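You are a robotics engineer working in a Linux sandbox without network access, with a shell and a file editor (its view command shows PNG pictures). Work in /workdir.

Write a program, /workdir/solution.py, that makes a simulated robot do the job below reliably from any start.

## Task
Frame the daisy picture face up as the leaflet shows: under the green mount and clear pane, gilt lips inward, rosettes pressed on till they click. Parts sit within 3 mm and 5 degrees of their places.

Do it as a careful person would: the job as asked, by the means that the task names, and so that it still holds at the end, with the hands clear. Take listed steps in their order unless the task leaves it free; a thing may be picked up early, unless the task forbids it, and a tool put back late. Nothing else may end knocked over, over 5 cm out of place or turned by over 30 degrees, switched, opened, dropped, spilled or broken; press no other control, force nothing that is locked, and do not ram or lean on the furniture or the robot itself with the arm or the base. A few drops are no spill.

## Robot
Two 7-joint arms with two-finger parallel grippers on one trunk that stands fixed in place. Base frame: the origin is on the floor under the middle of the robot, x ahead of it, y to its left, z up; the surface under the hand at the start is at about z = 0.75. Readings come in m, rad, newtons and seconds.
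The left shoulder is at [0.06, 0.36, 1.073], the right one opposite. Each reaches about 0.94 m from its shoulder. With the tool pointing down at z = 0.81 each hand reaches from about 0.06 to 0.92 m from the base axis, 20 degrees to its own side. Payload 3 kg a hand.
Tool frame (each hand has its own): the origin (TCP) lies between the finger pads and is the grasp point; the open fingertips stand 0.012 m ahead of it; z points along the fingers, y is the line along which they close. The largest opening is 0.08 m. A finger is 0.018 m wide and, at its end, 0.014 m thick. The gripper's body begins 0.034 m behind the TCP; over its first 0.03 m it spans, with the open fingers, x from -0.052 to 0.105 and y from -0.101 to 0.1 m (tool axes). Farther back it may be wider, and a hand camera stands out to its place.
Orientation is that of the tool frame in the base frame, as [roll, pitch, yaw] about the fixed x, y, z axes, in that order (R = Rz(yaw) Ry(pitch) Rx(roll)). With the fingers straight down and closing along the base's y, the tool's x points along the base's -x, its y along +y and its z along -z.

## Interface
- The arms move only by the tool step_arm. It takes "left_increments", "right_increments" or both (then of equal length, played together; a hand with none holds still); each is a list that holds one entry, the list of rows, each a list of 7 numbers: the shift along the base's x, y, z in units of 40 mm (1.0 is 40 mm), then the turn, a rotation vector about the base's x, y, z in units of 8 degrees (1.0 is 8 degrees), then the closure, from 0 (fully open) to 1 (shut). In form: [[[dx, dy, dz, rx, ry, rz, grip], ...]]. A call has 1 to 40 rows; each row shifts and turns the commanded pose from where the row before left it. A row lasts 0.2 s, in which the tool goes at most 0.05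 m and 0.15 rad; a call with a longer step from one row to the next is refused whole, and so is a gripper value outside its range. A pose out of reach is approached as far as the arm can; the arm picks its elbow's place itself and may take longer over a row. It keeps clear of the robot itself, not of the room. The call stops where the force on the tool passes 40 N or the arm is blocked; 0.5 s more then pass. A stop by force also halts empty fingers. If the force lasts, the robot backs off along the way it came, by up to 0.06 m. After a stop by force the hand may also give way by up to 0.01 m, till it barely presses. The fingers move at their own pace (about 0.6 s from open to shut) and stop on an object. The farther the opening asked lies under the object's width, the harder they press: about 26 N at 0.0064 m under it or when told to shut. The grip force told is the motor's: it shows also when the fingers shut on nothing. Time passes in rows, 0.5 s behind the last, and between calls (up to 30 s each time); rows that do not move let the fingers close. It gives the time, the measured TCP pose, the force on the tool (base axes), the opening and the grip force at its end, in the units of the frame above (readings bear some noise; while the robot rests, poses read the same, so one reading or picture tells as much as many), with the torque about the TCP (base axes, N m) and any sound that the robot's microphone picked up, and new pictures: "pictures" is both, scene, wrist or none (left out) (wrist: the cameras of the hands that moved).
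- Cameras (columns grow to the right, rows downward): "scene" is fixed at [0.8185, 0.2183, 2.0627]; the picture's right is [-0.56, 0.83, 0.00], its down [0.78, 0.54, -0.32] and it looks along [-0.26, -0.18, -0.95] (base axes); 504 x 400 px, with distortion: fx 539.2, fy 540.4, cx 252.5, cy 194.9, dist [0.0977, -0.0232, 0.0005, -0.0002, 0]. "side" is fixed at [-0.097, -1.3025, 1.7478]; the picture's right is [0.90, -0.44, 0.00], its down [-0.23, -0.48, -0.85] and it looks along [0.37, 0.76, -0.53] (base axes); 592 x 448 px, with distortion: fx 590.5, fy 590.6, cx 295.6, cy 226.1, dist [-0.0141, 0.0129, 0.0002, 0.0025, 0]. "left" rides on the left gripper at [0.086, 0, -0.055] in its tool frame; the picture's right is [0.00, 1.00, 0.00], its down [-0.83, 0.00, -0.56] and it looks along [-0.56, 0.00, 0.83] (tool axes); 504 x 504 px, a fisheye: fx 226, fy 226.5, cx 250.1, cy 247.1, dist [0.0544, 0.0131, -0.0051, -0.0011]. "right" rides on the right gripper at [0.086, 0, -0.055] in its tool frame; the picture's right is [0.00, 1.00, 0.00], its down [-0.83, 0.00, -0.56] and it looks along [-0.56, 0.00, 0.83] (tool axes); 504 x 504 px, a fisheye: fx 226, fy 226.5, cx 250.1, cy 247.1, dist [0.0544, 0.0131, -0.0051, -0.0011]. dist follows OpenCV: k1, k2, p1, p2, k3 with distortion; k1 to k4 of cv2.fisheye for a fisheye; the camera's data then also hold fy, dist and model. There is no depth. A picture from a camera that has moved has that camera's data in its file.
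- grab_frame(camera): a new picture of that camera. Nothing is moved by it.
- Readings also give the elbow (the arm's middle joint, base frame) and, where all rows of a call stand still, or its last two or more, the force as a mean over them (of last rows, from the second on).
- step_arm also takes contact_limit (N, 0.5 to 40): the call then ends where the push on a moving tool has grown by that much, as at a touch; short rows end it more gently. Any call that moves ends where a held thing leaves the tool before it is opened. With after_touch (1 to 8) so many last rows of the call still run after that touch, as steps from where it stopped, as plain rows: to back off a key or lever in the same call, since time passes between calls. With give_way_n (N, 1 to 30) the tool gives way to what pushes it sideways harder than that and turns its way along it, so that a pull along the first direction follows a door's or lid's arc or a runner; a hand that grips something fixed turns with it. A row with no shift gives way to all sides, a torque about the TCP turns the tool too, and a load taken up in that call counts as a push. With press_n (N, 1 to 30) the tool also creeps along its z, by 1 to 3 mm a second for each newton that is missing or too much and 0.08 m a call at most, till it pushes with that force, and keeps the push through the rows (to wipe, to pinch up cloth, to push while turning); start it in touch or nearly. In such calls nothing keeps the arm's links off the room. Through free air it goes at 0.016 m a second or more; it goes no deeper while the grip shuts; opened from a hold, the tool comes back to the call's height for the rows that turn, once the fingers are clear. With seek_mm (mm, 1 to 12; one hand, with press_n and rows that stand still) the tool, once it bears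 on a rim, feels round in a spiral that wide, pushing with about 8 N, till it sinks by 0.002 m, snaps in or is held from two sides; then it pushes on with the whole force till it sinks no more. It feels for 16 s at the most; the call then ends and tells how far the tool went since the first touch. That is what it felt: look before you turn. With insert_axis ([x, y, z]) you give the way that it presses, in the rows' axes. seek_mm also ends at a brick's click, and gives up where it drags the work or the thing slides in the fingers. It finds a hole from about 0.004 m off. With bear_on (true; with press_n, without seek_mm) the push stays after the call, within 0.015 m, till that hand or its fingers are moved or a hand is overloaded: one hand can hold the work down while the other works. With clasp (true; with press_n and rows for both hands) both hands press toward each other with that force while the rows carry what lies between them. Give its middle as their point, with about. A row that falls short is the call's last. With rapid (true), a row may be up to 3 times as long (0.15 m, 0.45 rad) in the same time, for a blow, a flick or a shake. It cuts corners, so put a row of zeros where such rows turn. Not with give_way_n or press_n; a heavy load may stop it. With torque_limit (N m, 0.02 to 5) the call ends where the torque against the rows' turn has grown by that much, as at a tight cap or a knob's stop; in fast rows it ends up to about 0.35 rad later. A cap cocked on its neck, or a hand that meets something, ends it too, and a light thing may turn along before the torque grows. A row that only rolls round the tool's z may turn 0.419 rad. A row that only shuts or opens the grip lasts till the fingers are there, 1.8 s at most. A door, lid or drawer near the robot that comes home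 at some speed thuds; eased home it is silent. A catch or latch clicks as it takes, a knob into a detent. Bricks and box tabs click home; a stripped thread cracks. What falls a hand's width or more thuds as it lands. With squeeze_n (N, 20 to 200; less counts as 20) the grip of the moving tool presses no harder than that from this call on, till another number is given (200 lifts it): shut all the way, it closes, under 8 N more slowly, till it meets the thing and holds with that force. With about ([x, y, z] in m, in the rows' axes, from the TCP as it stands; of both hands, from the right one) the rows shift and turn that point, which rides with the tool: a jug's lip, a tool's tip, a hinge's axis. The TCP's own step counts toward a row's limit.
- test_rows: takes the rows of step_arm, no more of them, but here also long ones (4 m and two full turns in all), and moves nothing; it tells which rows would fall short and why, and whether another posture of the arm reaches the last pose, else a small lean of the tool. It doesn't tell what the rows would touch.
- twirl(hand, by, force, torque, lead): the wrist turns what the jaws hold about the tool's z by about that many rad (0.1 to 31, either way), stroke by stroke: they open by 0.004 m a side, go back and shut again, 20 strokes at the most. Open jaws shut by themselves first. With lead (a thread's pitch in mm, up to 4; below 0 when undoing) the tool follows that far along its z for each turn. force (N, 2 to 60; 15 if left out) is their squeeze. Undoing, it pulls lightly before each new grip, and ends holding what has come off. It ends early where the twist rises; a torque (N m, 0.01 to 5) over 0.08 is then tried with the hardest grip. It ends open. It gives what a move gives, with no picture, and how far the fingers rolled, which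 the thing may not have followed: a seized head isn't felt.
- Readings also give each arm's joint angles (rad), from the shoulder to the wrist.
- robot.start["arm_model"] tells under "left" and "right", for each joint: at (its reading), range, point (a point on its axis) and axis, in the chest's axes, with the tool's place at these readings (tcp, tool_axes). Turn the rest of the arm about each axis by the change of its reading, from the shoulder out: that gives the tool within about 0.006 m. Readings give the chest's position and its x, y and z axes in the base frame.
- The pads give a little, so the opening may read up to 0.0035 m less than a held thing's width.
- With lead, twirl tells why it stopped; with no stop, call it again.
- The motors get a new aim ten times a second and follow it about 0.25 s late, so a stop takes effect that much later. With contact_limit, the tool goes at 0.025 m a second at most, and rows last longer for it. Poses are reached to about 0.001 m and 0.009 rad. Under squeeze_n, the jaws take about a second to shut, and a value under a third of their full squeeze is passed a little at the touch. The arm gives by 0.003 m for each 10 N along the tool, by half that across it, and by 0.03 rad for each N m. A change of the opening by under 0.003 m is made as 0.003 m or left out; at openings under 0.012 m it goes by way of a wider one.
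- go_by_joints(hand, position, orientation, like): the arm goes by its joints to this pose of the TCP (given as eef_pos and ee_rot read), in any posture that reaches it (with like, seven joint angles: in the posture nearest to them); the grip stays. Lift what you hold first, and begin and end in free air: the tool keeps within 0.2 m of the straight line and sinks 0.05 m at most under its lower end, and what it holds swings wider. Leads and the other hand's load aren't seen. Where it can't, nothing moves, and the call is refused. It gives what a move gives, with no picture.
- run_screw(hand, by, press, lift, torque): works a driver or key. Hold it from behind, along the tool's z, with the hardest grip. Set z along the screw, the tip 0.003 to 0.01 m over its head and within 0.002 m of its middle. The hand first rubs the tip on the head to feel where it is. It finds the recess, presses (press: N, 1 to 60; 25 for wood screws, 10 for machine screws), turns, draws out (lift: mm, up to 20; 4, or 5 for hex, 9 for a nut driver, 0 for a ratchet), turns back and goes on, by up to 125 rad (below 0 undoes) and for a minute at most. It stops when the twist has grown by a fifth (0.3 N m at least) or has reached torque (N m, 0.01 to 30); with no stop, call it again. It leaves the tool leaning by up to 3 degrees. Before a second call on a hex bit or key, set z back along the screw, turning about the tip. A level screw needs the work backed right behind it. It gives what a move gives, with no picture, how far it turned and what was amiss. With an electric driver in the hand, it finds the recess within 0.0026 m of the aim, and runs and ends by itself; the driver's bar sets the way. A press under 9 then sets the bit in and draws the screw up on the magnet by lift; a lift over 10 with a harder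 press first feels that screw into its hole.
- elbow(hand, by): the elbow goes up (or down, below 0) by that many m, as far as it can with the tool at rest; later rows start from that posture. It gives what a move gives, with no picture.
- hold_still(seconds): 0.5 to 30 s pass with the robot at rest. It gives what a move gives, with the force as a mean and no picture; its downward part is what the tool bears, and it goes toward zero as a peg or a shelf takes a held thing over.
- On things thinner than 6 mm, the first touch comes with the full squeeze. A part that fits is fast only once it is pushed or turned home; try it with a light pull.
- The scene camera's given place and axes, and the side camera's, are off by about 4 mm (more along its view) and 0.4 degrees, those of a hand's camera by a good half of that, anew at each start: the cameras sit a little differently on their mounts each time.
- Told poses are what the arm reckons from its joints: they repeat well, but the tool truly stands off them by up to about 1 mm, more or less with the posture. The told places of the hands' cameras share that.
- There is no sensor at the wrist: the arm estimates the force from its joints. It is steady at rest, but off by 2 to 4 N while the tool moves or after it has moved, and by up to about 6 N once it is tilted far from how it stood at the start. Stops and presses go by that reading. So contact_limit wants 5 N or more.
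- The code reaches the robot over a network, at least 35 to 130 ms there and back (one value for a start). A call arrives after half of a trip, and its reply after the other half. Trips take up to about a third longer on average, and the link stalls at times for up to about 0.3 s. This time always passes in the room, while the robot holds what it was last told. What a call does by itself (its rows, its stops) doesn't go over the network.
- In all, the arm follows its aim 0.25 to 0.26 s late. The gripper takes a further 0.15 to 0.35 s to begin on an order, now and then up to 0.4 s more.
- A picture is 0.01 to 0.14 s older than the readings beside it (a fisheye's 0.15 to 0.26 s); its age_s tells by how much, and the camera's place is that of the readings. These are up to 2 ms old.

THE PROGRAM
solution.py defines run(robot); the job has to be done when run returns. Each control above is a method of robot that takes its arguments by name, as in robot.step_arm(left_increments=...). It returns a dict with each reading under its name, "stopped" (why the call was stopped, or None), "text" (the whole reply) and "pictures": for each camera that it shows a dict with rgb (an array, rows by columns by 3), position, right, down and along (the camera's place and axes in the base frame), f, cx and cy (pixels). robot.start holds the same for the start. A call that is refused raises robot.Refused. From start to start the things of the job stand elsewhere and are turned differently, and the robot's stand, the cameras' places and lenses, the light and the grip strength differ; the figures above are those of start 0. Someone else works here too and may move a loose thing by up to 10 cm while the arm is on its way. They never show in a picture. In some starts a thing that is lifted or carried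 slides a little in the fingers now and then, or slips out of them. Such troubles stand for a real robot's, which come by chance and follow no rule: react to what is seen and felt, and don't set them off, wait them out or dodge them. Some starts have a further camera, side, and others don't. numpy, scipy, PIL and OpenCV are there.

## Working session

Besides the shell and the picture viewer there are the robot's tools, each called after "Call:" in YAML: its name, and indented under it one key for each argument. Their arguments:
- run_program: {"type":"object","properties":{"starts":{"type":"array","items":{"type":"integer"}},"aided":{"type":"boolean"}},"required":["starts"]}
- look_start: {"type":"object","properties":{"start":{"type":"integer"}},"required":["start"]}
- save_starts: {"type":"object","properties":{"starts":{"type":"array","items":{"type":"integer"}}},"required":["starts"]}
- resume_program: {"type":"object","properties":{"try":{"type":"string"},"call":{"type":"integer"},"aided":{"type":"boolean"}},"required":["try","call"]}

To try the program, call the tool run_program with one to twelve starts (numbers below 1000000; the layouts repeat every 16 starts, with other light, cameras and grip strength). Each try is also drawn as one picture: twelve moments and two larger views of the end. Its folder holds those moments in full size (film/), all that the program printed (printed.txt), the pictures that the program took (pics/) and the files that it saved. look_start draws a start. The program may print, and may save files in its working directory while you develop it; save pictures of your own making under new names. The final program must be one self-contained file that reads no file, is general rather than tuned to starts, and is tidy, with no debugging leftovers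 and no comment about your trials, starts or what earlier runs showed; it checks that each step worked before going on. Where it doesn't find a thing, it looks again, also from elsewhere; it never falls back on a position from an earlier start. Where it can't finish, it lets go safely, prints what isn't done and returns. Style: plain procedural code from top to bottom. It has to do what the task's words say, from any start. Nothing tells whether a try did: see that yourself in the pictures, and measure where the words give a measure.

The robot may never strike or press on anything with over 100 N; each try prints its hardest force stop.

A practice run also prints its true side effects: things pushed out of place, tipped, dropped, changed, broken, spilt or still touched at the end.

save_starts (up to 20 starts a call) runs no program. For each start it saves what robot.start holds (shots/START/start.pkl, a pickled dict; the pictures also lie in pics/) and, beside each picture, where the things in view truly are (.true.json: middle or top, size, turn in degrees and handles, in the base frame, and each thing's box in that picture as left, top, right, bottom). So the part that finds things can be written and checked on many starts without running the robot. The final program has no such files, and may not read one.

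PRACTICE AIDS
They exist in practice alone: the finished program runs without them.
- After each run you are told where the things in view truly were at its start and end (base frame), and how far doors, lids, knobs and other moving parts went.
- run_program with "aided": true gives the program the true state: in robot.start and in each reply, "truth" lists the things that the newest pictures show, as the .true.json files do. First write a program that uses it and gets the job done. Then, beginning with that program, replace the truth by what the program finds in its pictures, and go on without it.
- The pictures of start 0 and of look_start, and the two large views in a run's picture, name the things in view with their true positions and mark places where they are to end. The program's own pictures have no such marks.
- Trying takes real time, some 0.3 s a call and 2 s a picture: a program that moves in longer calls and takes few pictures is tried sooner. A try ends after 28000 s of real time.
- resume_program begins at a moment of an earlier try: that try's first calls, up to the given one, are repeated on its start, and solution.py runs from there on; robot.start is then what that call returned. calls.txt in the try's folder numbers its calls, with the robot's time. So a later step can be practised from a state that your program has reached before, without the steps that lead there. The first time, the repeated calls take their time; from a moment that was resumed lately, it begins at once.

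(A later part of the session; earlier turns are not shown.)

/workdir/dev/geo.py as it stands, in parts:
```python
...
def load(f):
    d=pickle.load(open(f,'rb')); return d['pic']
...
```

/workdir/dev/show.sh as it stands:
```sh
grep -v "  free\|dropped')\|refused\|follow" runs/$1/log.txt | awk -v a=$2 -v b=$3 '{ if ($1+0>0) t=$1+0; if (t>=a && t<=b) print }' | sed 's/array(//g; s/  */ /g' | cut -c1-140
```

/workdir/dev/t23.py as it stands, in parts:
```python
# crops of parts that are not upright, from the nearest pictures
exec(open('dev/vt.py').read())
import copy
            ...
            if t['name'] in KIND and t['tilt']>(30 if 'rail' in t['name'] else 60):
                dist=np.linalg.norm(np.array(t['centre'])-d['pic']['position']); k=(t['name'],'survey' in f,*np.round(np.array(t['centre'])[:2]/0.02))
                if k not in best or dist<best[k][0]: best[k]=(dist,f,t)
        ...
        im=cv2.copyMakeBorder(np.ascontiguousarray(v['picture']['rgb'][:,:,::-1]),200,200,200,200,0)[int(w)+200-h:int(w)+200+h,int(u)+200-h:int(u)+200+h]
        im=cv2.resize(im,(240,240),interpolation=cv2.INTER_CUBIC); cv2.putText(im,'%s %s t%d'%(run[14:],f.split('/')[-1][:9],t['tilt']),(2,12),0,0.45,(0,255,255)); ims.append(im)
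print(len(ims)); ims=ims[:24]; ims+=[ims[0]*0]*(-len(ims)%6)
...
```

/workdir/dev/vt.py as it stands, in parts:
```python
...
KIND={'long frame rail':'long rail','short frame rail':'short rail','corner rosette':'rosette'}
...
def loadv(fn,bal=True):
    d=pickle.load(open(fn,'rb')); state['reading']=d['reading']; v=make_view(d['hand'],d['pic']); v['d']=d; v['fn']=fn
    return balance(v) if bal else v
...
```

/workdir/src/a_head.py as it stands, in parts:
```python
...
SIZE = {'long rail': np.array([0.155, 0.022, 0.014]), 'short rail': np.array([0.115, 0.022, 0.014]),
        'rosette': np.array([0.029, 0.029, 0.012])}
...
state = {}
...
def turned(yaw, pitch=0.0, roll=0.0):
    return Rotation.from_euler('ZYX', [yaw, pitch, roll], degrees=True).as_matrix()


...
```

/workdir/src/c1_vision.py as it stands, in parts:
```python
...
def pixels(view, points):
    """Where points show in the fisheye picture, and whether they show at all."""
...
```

View /tmp/a.png

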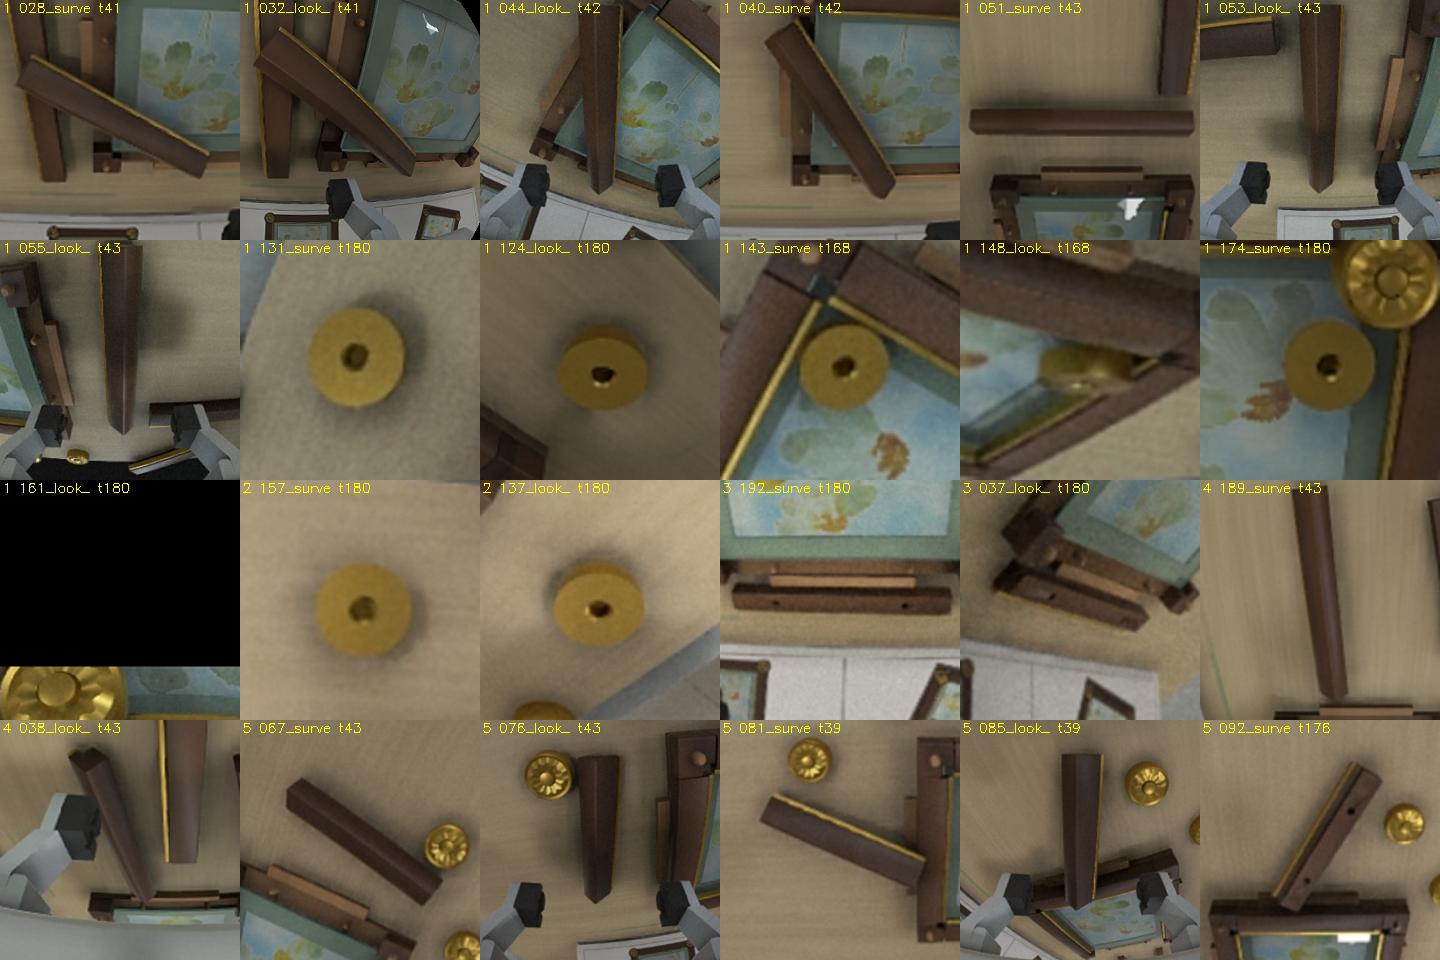

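```bash
cd /workdir && sh dev/show.sh 044_start1 1106 2100 | grep -v "^ rosette\|survey" | head -60 | cut -c1-125; cat > dev/t24.py <<'EOF'
exec(open('dev/vt.py').read())
import copy
ims=[]
for run in ('044_start5','044_start1','044_start4','044_start3'):
    L=[]
    for f in sorted(glob.glob('runs/'+run+'/*look_at*.pkl')):
        d=pickle.load(open(f,'rb'))
        for t in d['truth'] or []:
            if 'rail' in t['name'] and t['tilt']>30:
                a=turned(t['yaw'])[:,0]*SIZE[KIND[t['name']]][0]/2
                for e in (1,-1):
                    end=np.array(t['centre'])+e*a; r=d['pic']['position']-end; dist=np.linalg.norm(r); face=r@a*e/np.linalg.norm(a)/dist
                    if face>0.25 and dist<0.2: L.append((dist/face,f,end,dist,t))
    for _,f,end,dist,t in sorted(L,key=lambda x:x[0])[:3]:
        d=pickle.load(open(f,'rb')); state.update(copy.deepcopy(d['state'])); v=loadv(f); u,w,ok=pixels(v,end); h=int(226*0.022/dist)
        if not ok: continue
        im=cv2.copyMakeBorder(np.ascontiguousarray(v['picture']['rgb'][:,:,::-1]),200,200,200,200,0)[int(w)+200-h:int(w)+200+h,int(u)+200-h:int(u)+200+h]
        im=cv2.resize((255*(im/255.)**0.55).astype(np.uint8),(300,300),interpolation=cv2.INTER_CUBIC); cv2.putText(im,'%s %s t%d'%(run[9:],f.split('/')[-1][:16],t['tilt']),(2,12),0,0.45,(0,255,255)); ims.append(im)
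ims=ims[:10]; ims+=[ims[0]*0]*(-len(ims)%5)
cv2.imwrite('/tmp/a.png',np.vstack([np.hstack(ims[i:i+5]) for i in range(0,len(ims),5)]))
EOF
python3 dev/t24.py
```

```text
1106.1 DROPPED rosette at [-71. 90. 53.] -> ([-127., 85., -0.]), 98.0, 180)
1163.6 close right rosette [-127.4, 83.7, 4.5] yaw 0 lean 0 sh 0.81
1163.6 PLAN put_on right rosette (-0.07, 0.09, 0.021, 0) [0.0, 0.0, 8.5] 45 0
1175.8 held [0.1, 0.8, 9.4] vs plan [0.1, 0.8, 1.0] [ 0. -0. 0.]
1181.0 touch press_rosette [-0.3, 0.2, 10.5] [0.8, -2.7, -1.9]
1198.1 TEXT play ['the right tool went since the first touch: [-0.0005, 0.0011, 0.0]']
1201.1 held [0.0, 1.0, 9.8] vs plan [0.0, 1.0, 1.5] [0. 0. 0.]
1206.3 touch press_rosette [0.6, -0.2, 9.9] [0.2, -1.4, 0.1]
1223.5 TEXT play ['the right tool went since the first touch: [-0.0007, 0.0017, -0.0001]']
1226.5 held [-0.0, 1.0, 9.6] vs plan [-0.0, 1.0, 1.2] [ 0. 0. -0.]
1231.5 touch press_rosette [0.7, 0.6, 10.0] [1.2, -2.0, -0.9]
1248.6 TEXT play ['the right tool went since the first touch: [-0.0003, 0.0014, 0.0]']
1254.3 touch set_down [-0.2, -0.1, 2.2] [1.4, -2.0, -0.2]
1256.9 RAISE put_on Setback('the rosette does not go on')
1309.3 close right rosette [-127.7, 83.4, 3.6] yaw -0 lean 0 sh 0.85
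1309.3 PLAN put_on right rosette (-0.07, 0.09, 0.021, 0) [0.0, 0.0, 8.5] 45 0
1323.0 held [0.0, 0.9, 8.3] vs plan [0.0, 0.9, 0.5] [ 0. 0. -0.]
1328.3 touch press_rosette [0.4, -0.4, 9.9] [2.1, -2.0, -1.1]
1345.4 TEXT play ['the right tool went since the first touch: [-0.0005, 0.0015, 0.0]']
1348.4 held [-0.0, 0.8, 8.0] vs plan [-0.0, 0.8, 0.2] [ 0. -0. -0.]
1353.5 touch press_rosette [0.2, -0.2, 10.1] [2.1, -2.9, -1.9]
1370.6 TEXT play ['the right tool went since the first touch: [-0.0007, 0.0009, -0.0001]']
1373.7 held [-0.1, 1.0, 8.2] vs plan [-0.1, 1.0, 0.4] [ 0. 0. -0.]
1378.6 touch press_rosette [0.4, 0.8, 10.0] [1.3, -2.0, -0.6]
1395.7 TEXT play ['the right tool went since the first touch: [-0.0017, 0.0027, 0.0]']
1404.2 RAISE put_on Setback('the rosette does not go on')
1477.7 close left rosette [-88.2, 69.5, 3.5] yaw 0 lean 0 sh 0.74
1477.7 PLAN put_on left rosette (-0.07, 0.09, 0.021, 0) [0.0, 0.0, 8.5] 44 0
1492.9 held [0.0, 0.6, 9.0] vs plan [0.0, 0.6, 0.5] [-0. 0. -0.]
1499.0 touch press_rosette [0.4, -0.0, 6.8] [-0.7, 0.0, 2.1]
1516.1 TEXT play ['the left tool went since the first touch: [-0.0049, -0.0058, 0.0]']
1519.5 held [0.0, 0.6, 7.7] vs plan [0.0, 0.6, -0.8] [0. 0. 0.]
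1525.6 touch press_rosette [0.1, 0.1, 7.5] [-0.3, 0.0, 0.5]
1538.0 TEXT play ['the left tool went since the first touch: [0.0045, -0.008, -0.0007]']
1541.4 RAISE look_at_held Setback('the rosette does not show in the fingers')
1543.4 touch withdraw [0.0, 0.1, 38.1] [-0.6, 0.0, 1.9]
1613.6 close left rosette [-107.5, -18.1, -0.0] yaw 0 lean 0 sh 1.00
1613.6 PLAN put_on left rosette (-0.07, 0.09, 0.021, 0) [0.0, 0.0, 8.5] 29 15
1628.7 held [0.1, 0.7, 8.7] vs plan [0.1, 0.7, 0.2] [ 0. -0. -0.]
1632.8 touch press_rosette [-0.1, 0.1, 7.5] [0.4, 1.4, 0.8]
1649.8 TEXT play ['the left tool went since the first touch: [0.0049, 0.0003, -0.0029]']
1653.2 RAISE look_at_held Setback('the rosette does not show in the fingers')
1655.2 touch withdraw [-0.5, 0.5, 37.5] [-0.6, 0.1, 1.1]
1729.7 close left rosette [-14.1, 47.8, 12.9] yaw -1 lean 0 sh 0.77
1737.6 close left rosette [-121.4, 41.7, -3.2] yaw -101 lean 33 sh 0.82
1737.6 PLAN lay_down left rosette None [0.0, 0.0, 11.2] 179 0
1758.5 touch set_down [0.3, -0.2, 3.3] [-2.3, -0.4, 0.2]
1777.9 close right rosette [-44.4, -118.2, -0.0] yaw -101 lean 0 sh 0.99
1777.9 PLAN put_on right rosette (-0.07, 0.09, 0.021, 0) [0.0, 0.0, 8.5] 30 15
1793.6 RAISE look_at_held Setback('the rosette does not show in the fingers')
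1795.5 touch withdraw [0.2, 0.3, 46.1] [1.9, -3.4, 0.4]
1933.9 close right rosette [-44.3, -66.8, 16.8] yaw 0 lean 0 sh 0.90
1933.9 PLAN put_on right rosette (-0.07, 0.09, 0.021, 0) [0.0, 0.0, 8.5] 45 0
1951.0 held [-0.1, 0.6, 9.1] vs plan [-0.1, 0.6, 0.1] [ 0. 0. -0.]
1956.0 touch press_rosette [0.6, -0.3, 10.7] [0.2, -3.1, -3.4]
1972.9 TEXT play ['the right tool went since the first touch: [-0.0005, 0.0013, 0.0]']
1976.3 held [-0.1, 0.9, 9.1] vs plan [-0.1, 0.9, 0.1] [-0. 0. -0.]
1980.7 touch press_rosette [-0.1, 0.6, 14.7] [-1.6, -7.8, 2.3]
1983.7 TEXT play ['the right tool went since the first touch: [-0.0033, -0.0018, -0.0068]', 'stopped in row 5 (right hand): i
1987.1 held [-0.1, 0.7, 8.8] vs plan [-0.1, 0.7, -0.2] [-0. 0. 0.]
```

View /tmp/a.png

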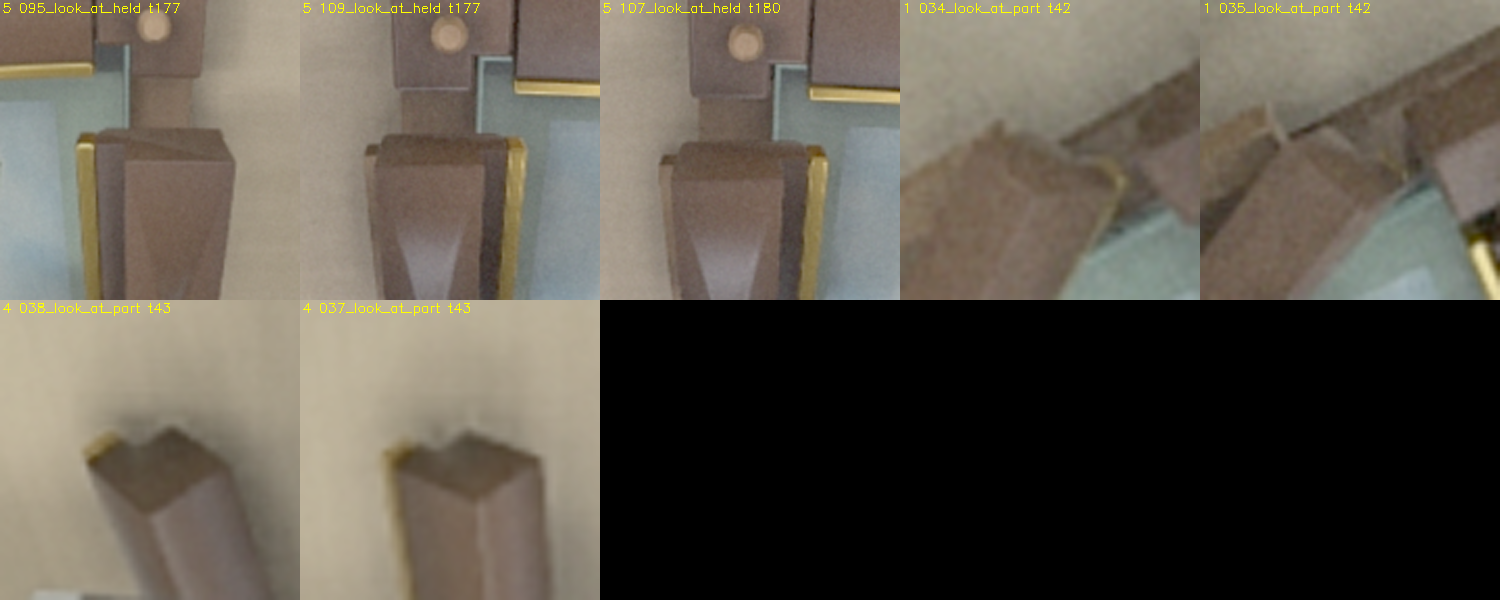

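```bash
cd /workdir && ls && wc -l src/*.py && cat mk.sh && cat src/a_head.py src/b_motion.py
```

```text
dev
mk.sh
mk_aided.sh
old
pics
runs
shots
solution.py
src
start0
tr.py
   92 src/a_head.py
  197 src/b_motion.py
  295 src/c1_vision.py
  213 src/c2_find.py
  183 src/c3_look.py
  228 src/d_plan.py
  313 src/e_sheets.py
  183 src/f_job.py
 1704 total
# mk.sh [extra.py]: development build with logging; mk.sh final: the plain build
if [ "$1" = final ]; then cat src/[a-f]*.py | grep -v '# DEV' > solution.py; else cat src/[a-f]*.py dev/trace.py $1 > solution.py; fi
python3 -m pyflakes solution.py 2>/dev/null; python3 -c "import ast;ast.parse(open('solution.py').read())"
"""Frames the daisy picture as the leaflet shows.

The picture, the mount and the pane go into the frame's back, the long and then the short rails go
onto their pins with the gilt lips inward, and the four rosettes are pressed on till they click.

Lengths are in metres and angles in degrees. A pose is a pair (position, rotation matrix). The frame's
own axes have their origin in the middle of the back's plate, x toward the leaflet and y toward the rack.
"""
from itertools import islice

import cv2
import numpy as np
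from scipy.optimize import least_squares, linprog
from scipy.spatial.transform import Rotation

# The robot.
HANDS = ('left', 'right')
SHOULDER = {'left': np.array([0.06, 0.36]), 'right': np.array([0.06, -0.36])}
SIDE = {'left': 1, 'right': -1}
DOWN = np.diag([-1.0, 1.0, -1.0])
UP = np.array([0.0, 0.0, 1.0])
TIP = 0.012
NEAREST, FARTHEST = 0.27, 0.785
WIDE = 0.08
UPRIGHT_ARM = [-0.5, -0.46, 0.0, 2.6, 0.0, 1.0, -0.5]

# The kit. Heights count from the top of the back's plate.
TABLE, BOARD, PIN, BLOCK, PEG, RACK = -0.018, -0.006, 0.007, 0.014, 0.020, 0.027
BOARD_MIDDLE, BOARD_HALF = np.array([0.09, 0.0]), np.array([0.26, 0.33])
SHEET = np.array([0.128, 0.168, 0.002])
PLAY, BAND, SLOPE = 0.001, 0.014, 42
SHEETS = (('picture', 0.197), ('mount', 0.258), ('pane', 0.297))
SIZE = {'long rail': np.array([0.155, 0.022, 0.014]), 'short rail': np.array([0.115, 0.022, 0.014]),
        'rosette': np.array([0.029, 0.029, 0.012])}
SEATS = {'long rail': [(0.069, 0, 0.007, 90), (-0.069, 0, 0.007, -90)],
         'short rail': [(0, 0.089, 0.007, 180), (0, -0.089, 0.007, 0)],
         'rosette': [(x, y, 0.021, 0) for x in (0.07, -0.07) for y in (0.09, -0.09)]}

MOST_STEPS, MOST_SETBACKS = 120, 12

# What is known of the robot and the room while the program runs.
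state = {}


class Setback(Exception):
    """A step did not work out."""


def turned(yaw, pitch=0.0, roll=0.0):
    return Rotation.from_euler('ZYX', [yaw, pitch, roll], degrees=True).as_matrix()


def heading(vector):
    return np.degrees(np.arctan2(vector[1], vector[0]))


def wrapped(angle):
    return (angle + 180) % 360 - 180


def lean(part):
    return np.degrees(np.arccos(np.clip(part['R'][2, 2], -1, 1)))


def from_frame(point):
    origin, axes = state['frame']
    return origin + np.asarray(point, float) @ axes.T


def to_frame(point):
    origin, axes = state['frame']
    return (np.asarray(point, float) - origin) @ axes


def frame_yaw():
    return heading(state['frame'][1][:, 0])


def level(height):
    return state['frame'][0][2] + height


def past_rim(point, inset=0.0):
    """The way from the board's outline out to a point, in the frame's axes; none for a point over the board."""
    offset = to_frame(point)[:2] - BOARD_MIDDLE
    return offset - np.clip(offset, inset - BOARD_HALF, BOARD_HALF - inset)


def seated():
    """The rails and rosettes that are in their places."""
    return [{'kind': kind, 'p': from_frame(seat[:3]), 'R': turned(frame_yaw() + seat[3])}
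            for kind, seats in SEATS.items() for seat in seats if seat not in state['free'][kind]]
# ---------------------------------------------------------------- moving the arms
# A hand's attitude is (yaw, pitch, roll) counted from fingers straight down, camera toward the robot.

def tool(hand):
    reading = state['reading']
    return np.array(reading[hand + '_eef_pos']), Rotation.from_euler('xyz', reading[hand + '_ee_rot']).as_matrix()


def other_hand(hand):
    return 'left' if hand == 'right' else 'right'


def tool_axes(attitude):
    return turned(*attitude) @ DOWN


def wrist_turn(hand, position, yaw):
    """How far the wrist stands from the middle of its range at this yaw."""
    return wrapped(yaw - heading(position[:2] - SHOULDER[hand]) + 45 * SIDE[hand])


def unwound(hand, position, attitude):
    """The same attitude, with the yaw counted through the wrist's range."""
    middle = heading(position[:2] - SHOULDER[hand]) - 45 * SIDE[hand]
    return np.array([middle + wrist_turn(hand, position, attitude[0]), *attitude[1:]])


def attitude_from(axes):
    return Rotation.from_matrix(axes @ DOWN).as_euler('ZYX', degrees=True)


def attitude_of(hand):
    position, axes = tool(hand)
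    return unwound(hand, position, attitude_from(axes))


def hand_for(held, point, axes):
    """The hand's pose that brings what it holds to a pose."""
    hand_axes = axes @ held[1].T
    return point - hand_axes @ held[0], attitude_from(hand_axes)


def within_reach(hand, position, yaw):
    distance = np.linalg.norm(position[:2] - SHOULDER[hand])
    return NEAREST <= distance <= FARTHEST and abs(wrist_turn(hand, position, yaw)) <= 150


def width_held(hand):
    return state['reading'][hand + '_opening']


def rows_through(hand, way, step, turn):
    """Rows from where the hand is through waypoints (position, attitude) or (position, attitude, opening)."""
    position, attitude, opening = tool(hand)[0], attitude_of(hand), state['opening'][hand]
    rows = []
    for waypoint in way:
        shift = waypoint[0] - position
        swing = unwound(hand, waypoint[0], waypoint[1]) - attitude
        spread = waypoint[2] - opening if len(waypoint) > 2 else 0.0
        count = int(np.ceil(max(np.linalg.norm(shift) / step, np.hypot(abs(swing[0]) + abs(swing[2]), swing[1]) / turn, 1)))
        for _ in range(count):
            spin = Rotation.from_matrix(turned(*(attitude + swing / count)) @ turned(*attitude).T)
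            position, attitude, opening = position + shift / count, attitude + swing / count, opening + spread / count
            row = [*(shift / count / 0.04), *(spin.as_rotvec(degrees=True) / 8), np.clip(1 - opening / WIDE, 0, 1)]
            rows.append([float(value) for value in row])
    return rows


def play(hand, rows, **options):
    """Runs the rows and tells whether a touch ended them early."""
    for first in range(0, len(rows), 40):
        batch = rows[first:first + 40]
        reading = state['reading'] = state['robot'].step_arm(**{hand + '_increments': [batch]}, **options)
        state['opening'][hand] = WIDE * (1 - batch[-1][6])
        state['clicked'] |= 'snap' in reading['text'] or 'click' in reading['text']
        if reading['stopped']:
            if 'left the tool' in reading['stopped']:
                raise Setback('the part slipped out of the fingers')
            if 'contact_limit' not in options and 'press_n' not in options:
                raise Setback(f"the {hand} hand was stopped: {reading['stopped']}")
            return True
    return False


def move(hand, *way, step=0.04, turn=7.5, **options):
    touched = play(hand, rows_through(hand, way, step, turn), **options)
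    if not options and 'out of reach' in state['reading']['text'] and np.linalg.norm(tool(hand)[0] - way[-1][0]) > 0.005:
        raise Setback(f'the {hand} hand did not reach its place')
    return touched


def arm_follows(hand, way):
    verdict = state['robot'].test_rows(**{hand + '_increments': [rows_through(hand, way, 1.0, 60)]})
    return 'fall short' not in verdict['text']


def shift(hand, by, **options):
    return move(hand, (tool(hand)[0] + by, attitude_of(hand)), **options)


def settle(hand, position, attitude):
    """Takes out what is left of the error after a move."""
    for _ in range(2):
        off = np.abs(tool(hand)[0] - position).max()
        askew = np.abs(wrapped(attitude_of(hand) - attitude)).max()
        if off < 0.0004 and askew < 0.2:
            return
        move(hand, (position, attitude), step=0.005, turn=2)


def comes_down(hand, pose, step):
    """Lowers the hand gently and tells whether nothing was in the way."""
    return any(not move(hand, pose, step=step, contact_limit=7) or tool(hand)[0][2] < pose[0][2] + 0.002 for _ in range(2))


def set_opening(hand, opening):
    if abs(opening - state['opening'][hand]) > 1e-6:
        play(hand, [[0.0] * 6 + [float(np.clip(1 - opening / WIDE, 0, 1))]])


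def route(start, start_yaw, goal, goal_yaw, height):
    """Waypoints from one place to another at a height, turning only where the leaflet leaves room."""
    def clear_of_leaflet(point):
        x, y, _ = to_frame(point)
        return np.array([*from_frame([min(x, 0.02), y, 0])[:2], point[2]])

    above_start, above_goal = np.array([*start[:2], max(height, start[2])]), np.array([*goal[:2], max(height, goal[2])])
    leave, arrive = clear_of_leaflet(above_start), clear_of_leaflet(above_goal)
    way = [(above_start, start_yaw), (leave, start_yaw), (0.75 * leave + 0.25 * arrive, start_yaw),
           (0.25 * leave + 0.75 * arrive, goal_yaw), (arrive, goal_yaw), (above_goal, goal_yaw), (goal, goal_yaw)]
    before = [start] + [point for point, _ in way]
    return [(point, (yaw, 0, 0)) for (point, yaw), last in zip(way, before)
            if np.linalg.norm(point - last) > 1e-6 or point is goal]


def park(hand):
    """Lifts the open hand, takes it out of the way and sets the arm upright."""
    if state['parked'][hand]:
        return
    position, attitude = tool(hand)[0], attitude_of(hand)
    rest = np.array([0.40, 0.55 * SIDE[hand], 1.05])
    outward = position[:2] - SHOULDER[hand]
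    drawn_in = SHOULDER[hand] + outward * np.clip(np.linalg.norm(outward), 0.35, 0.7) / np.linalg.norm(outward)
    play(hand, rows_through(hand, [(np.array([*position[:2], max(position[2], 0.87)]), attitude),
                                   (np.array([*drawn_in, rest[2]]), attitude, WIDE), (rest, (0, 0, 0))], 0.045, 7.5))
    reading = state['reading']
    if abs(reading[hand + '_joint angles'][2]) > 0.3:
        state['reading'] = state['robot'].go_by_joints(hand=hand, position=reading[hand + '_eef_pos'],
                                                       orientation=reading[hand + '_ee_rot'], like=UPRIGHT_ARM)
    state['parked'][hand] = True


def untwist():
    """Parks an arm whose shoulder has wound itself toward the end of its range."""
    for hand in HANDS:
        if abs(state['reading'][hand + '_joint angles'][0]) > 1.7:
            park(hand)


def call_on(hand):
    """Gives the board to one hand."""
    park(other_hand(hand))
    state['parked'][hand] = False
    state['frame'] = state['frames'].get(hand, state['frame'])


def travel(hand, goal, yaw):
    """Takes the empty hand to a place over the board, above all that stands on it."""
    call_on(hand)
    start = tool(hand)[0]
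    over_sheets = state['laid'] < len(SHEETS) and max(to_frame(start)[1], to_frame(goal)[1]) > 0.06
    move(hand, *route(start, attitude_of(hand)[0], goal, yaw, level(0.22 if over_sheets else 0.07)))


def feel_height(hand, point, yaw, doubt=0.002):
    """Comes down on a point with shut fingers and tells how much higher its surface lies than expected."""
    set_opening(hand, 0)
    travel(hand, point + (TIP + 0.025) * UP, yaw)
    for limit in (6, 10):
        move(hand, (point + (TIP - 0.006 - doubt) * UP, (yaw, 0, 0)), step=0.0015, contact_limit=limit)
        excess = tool(hand)[0][2] - TIP - point[2]
        if excess < doubt:
            break
    shift(hand, 0.03 * UP, step=0.015)
    return excess


def slide(hand, top, path, yaw, opening):
    """Bears on something with the fingertips and draws it through a path of offsets from there."""
    call_on(hand)
    set_opening(hand, opening)
    travel(hand, top + (TIP + 0.025) * UP, yaw)
    move(hand, (top + (TIP - 0.01) * UP, (yaw, 0, 0)), step=0.0015, contact_limit=5)
    move(hand, *[(tool(hand)[0] + by, (yaw, 0, 0)) for by in path], step=0.003, press_n=5)
    shift(hand, 0.03 * UP, step=0.012)
```

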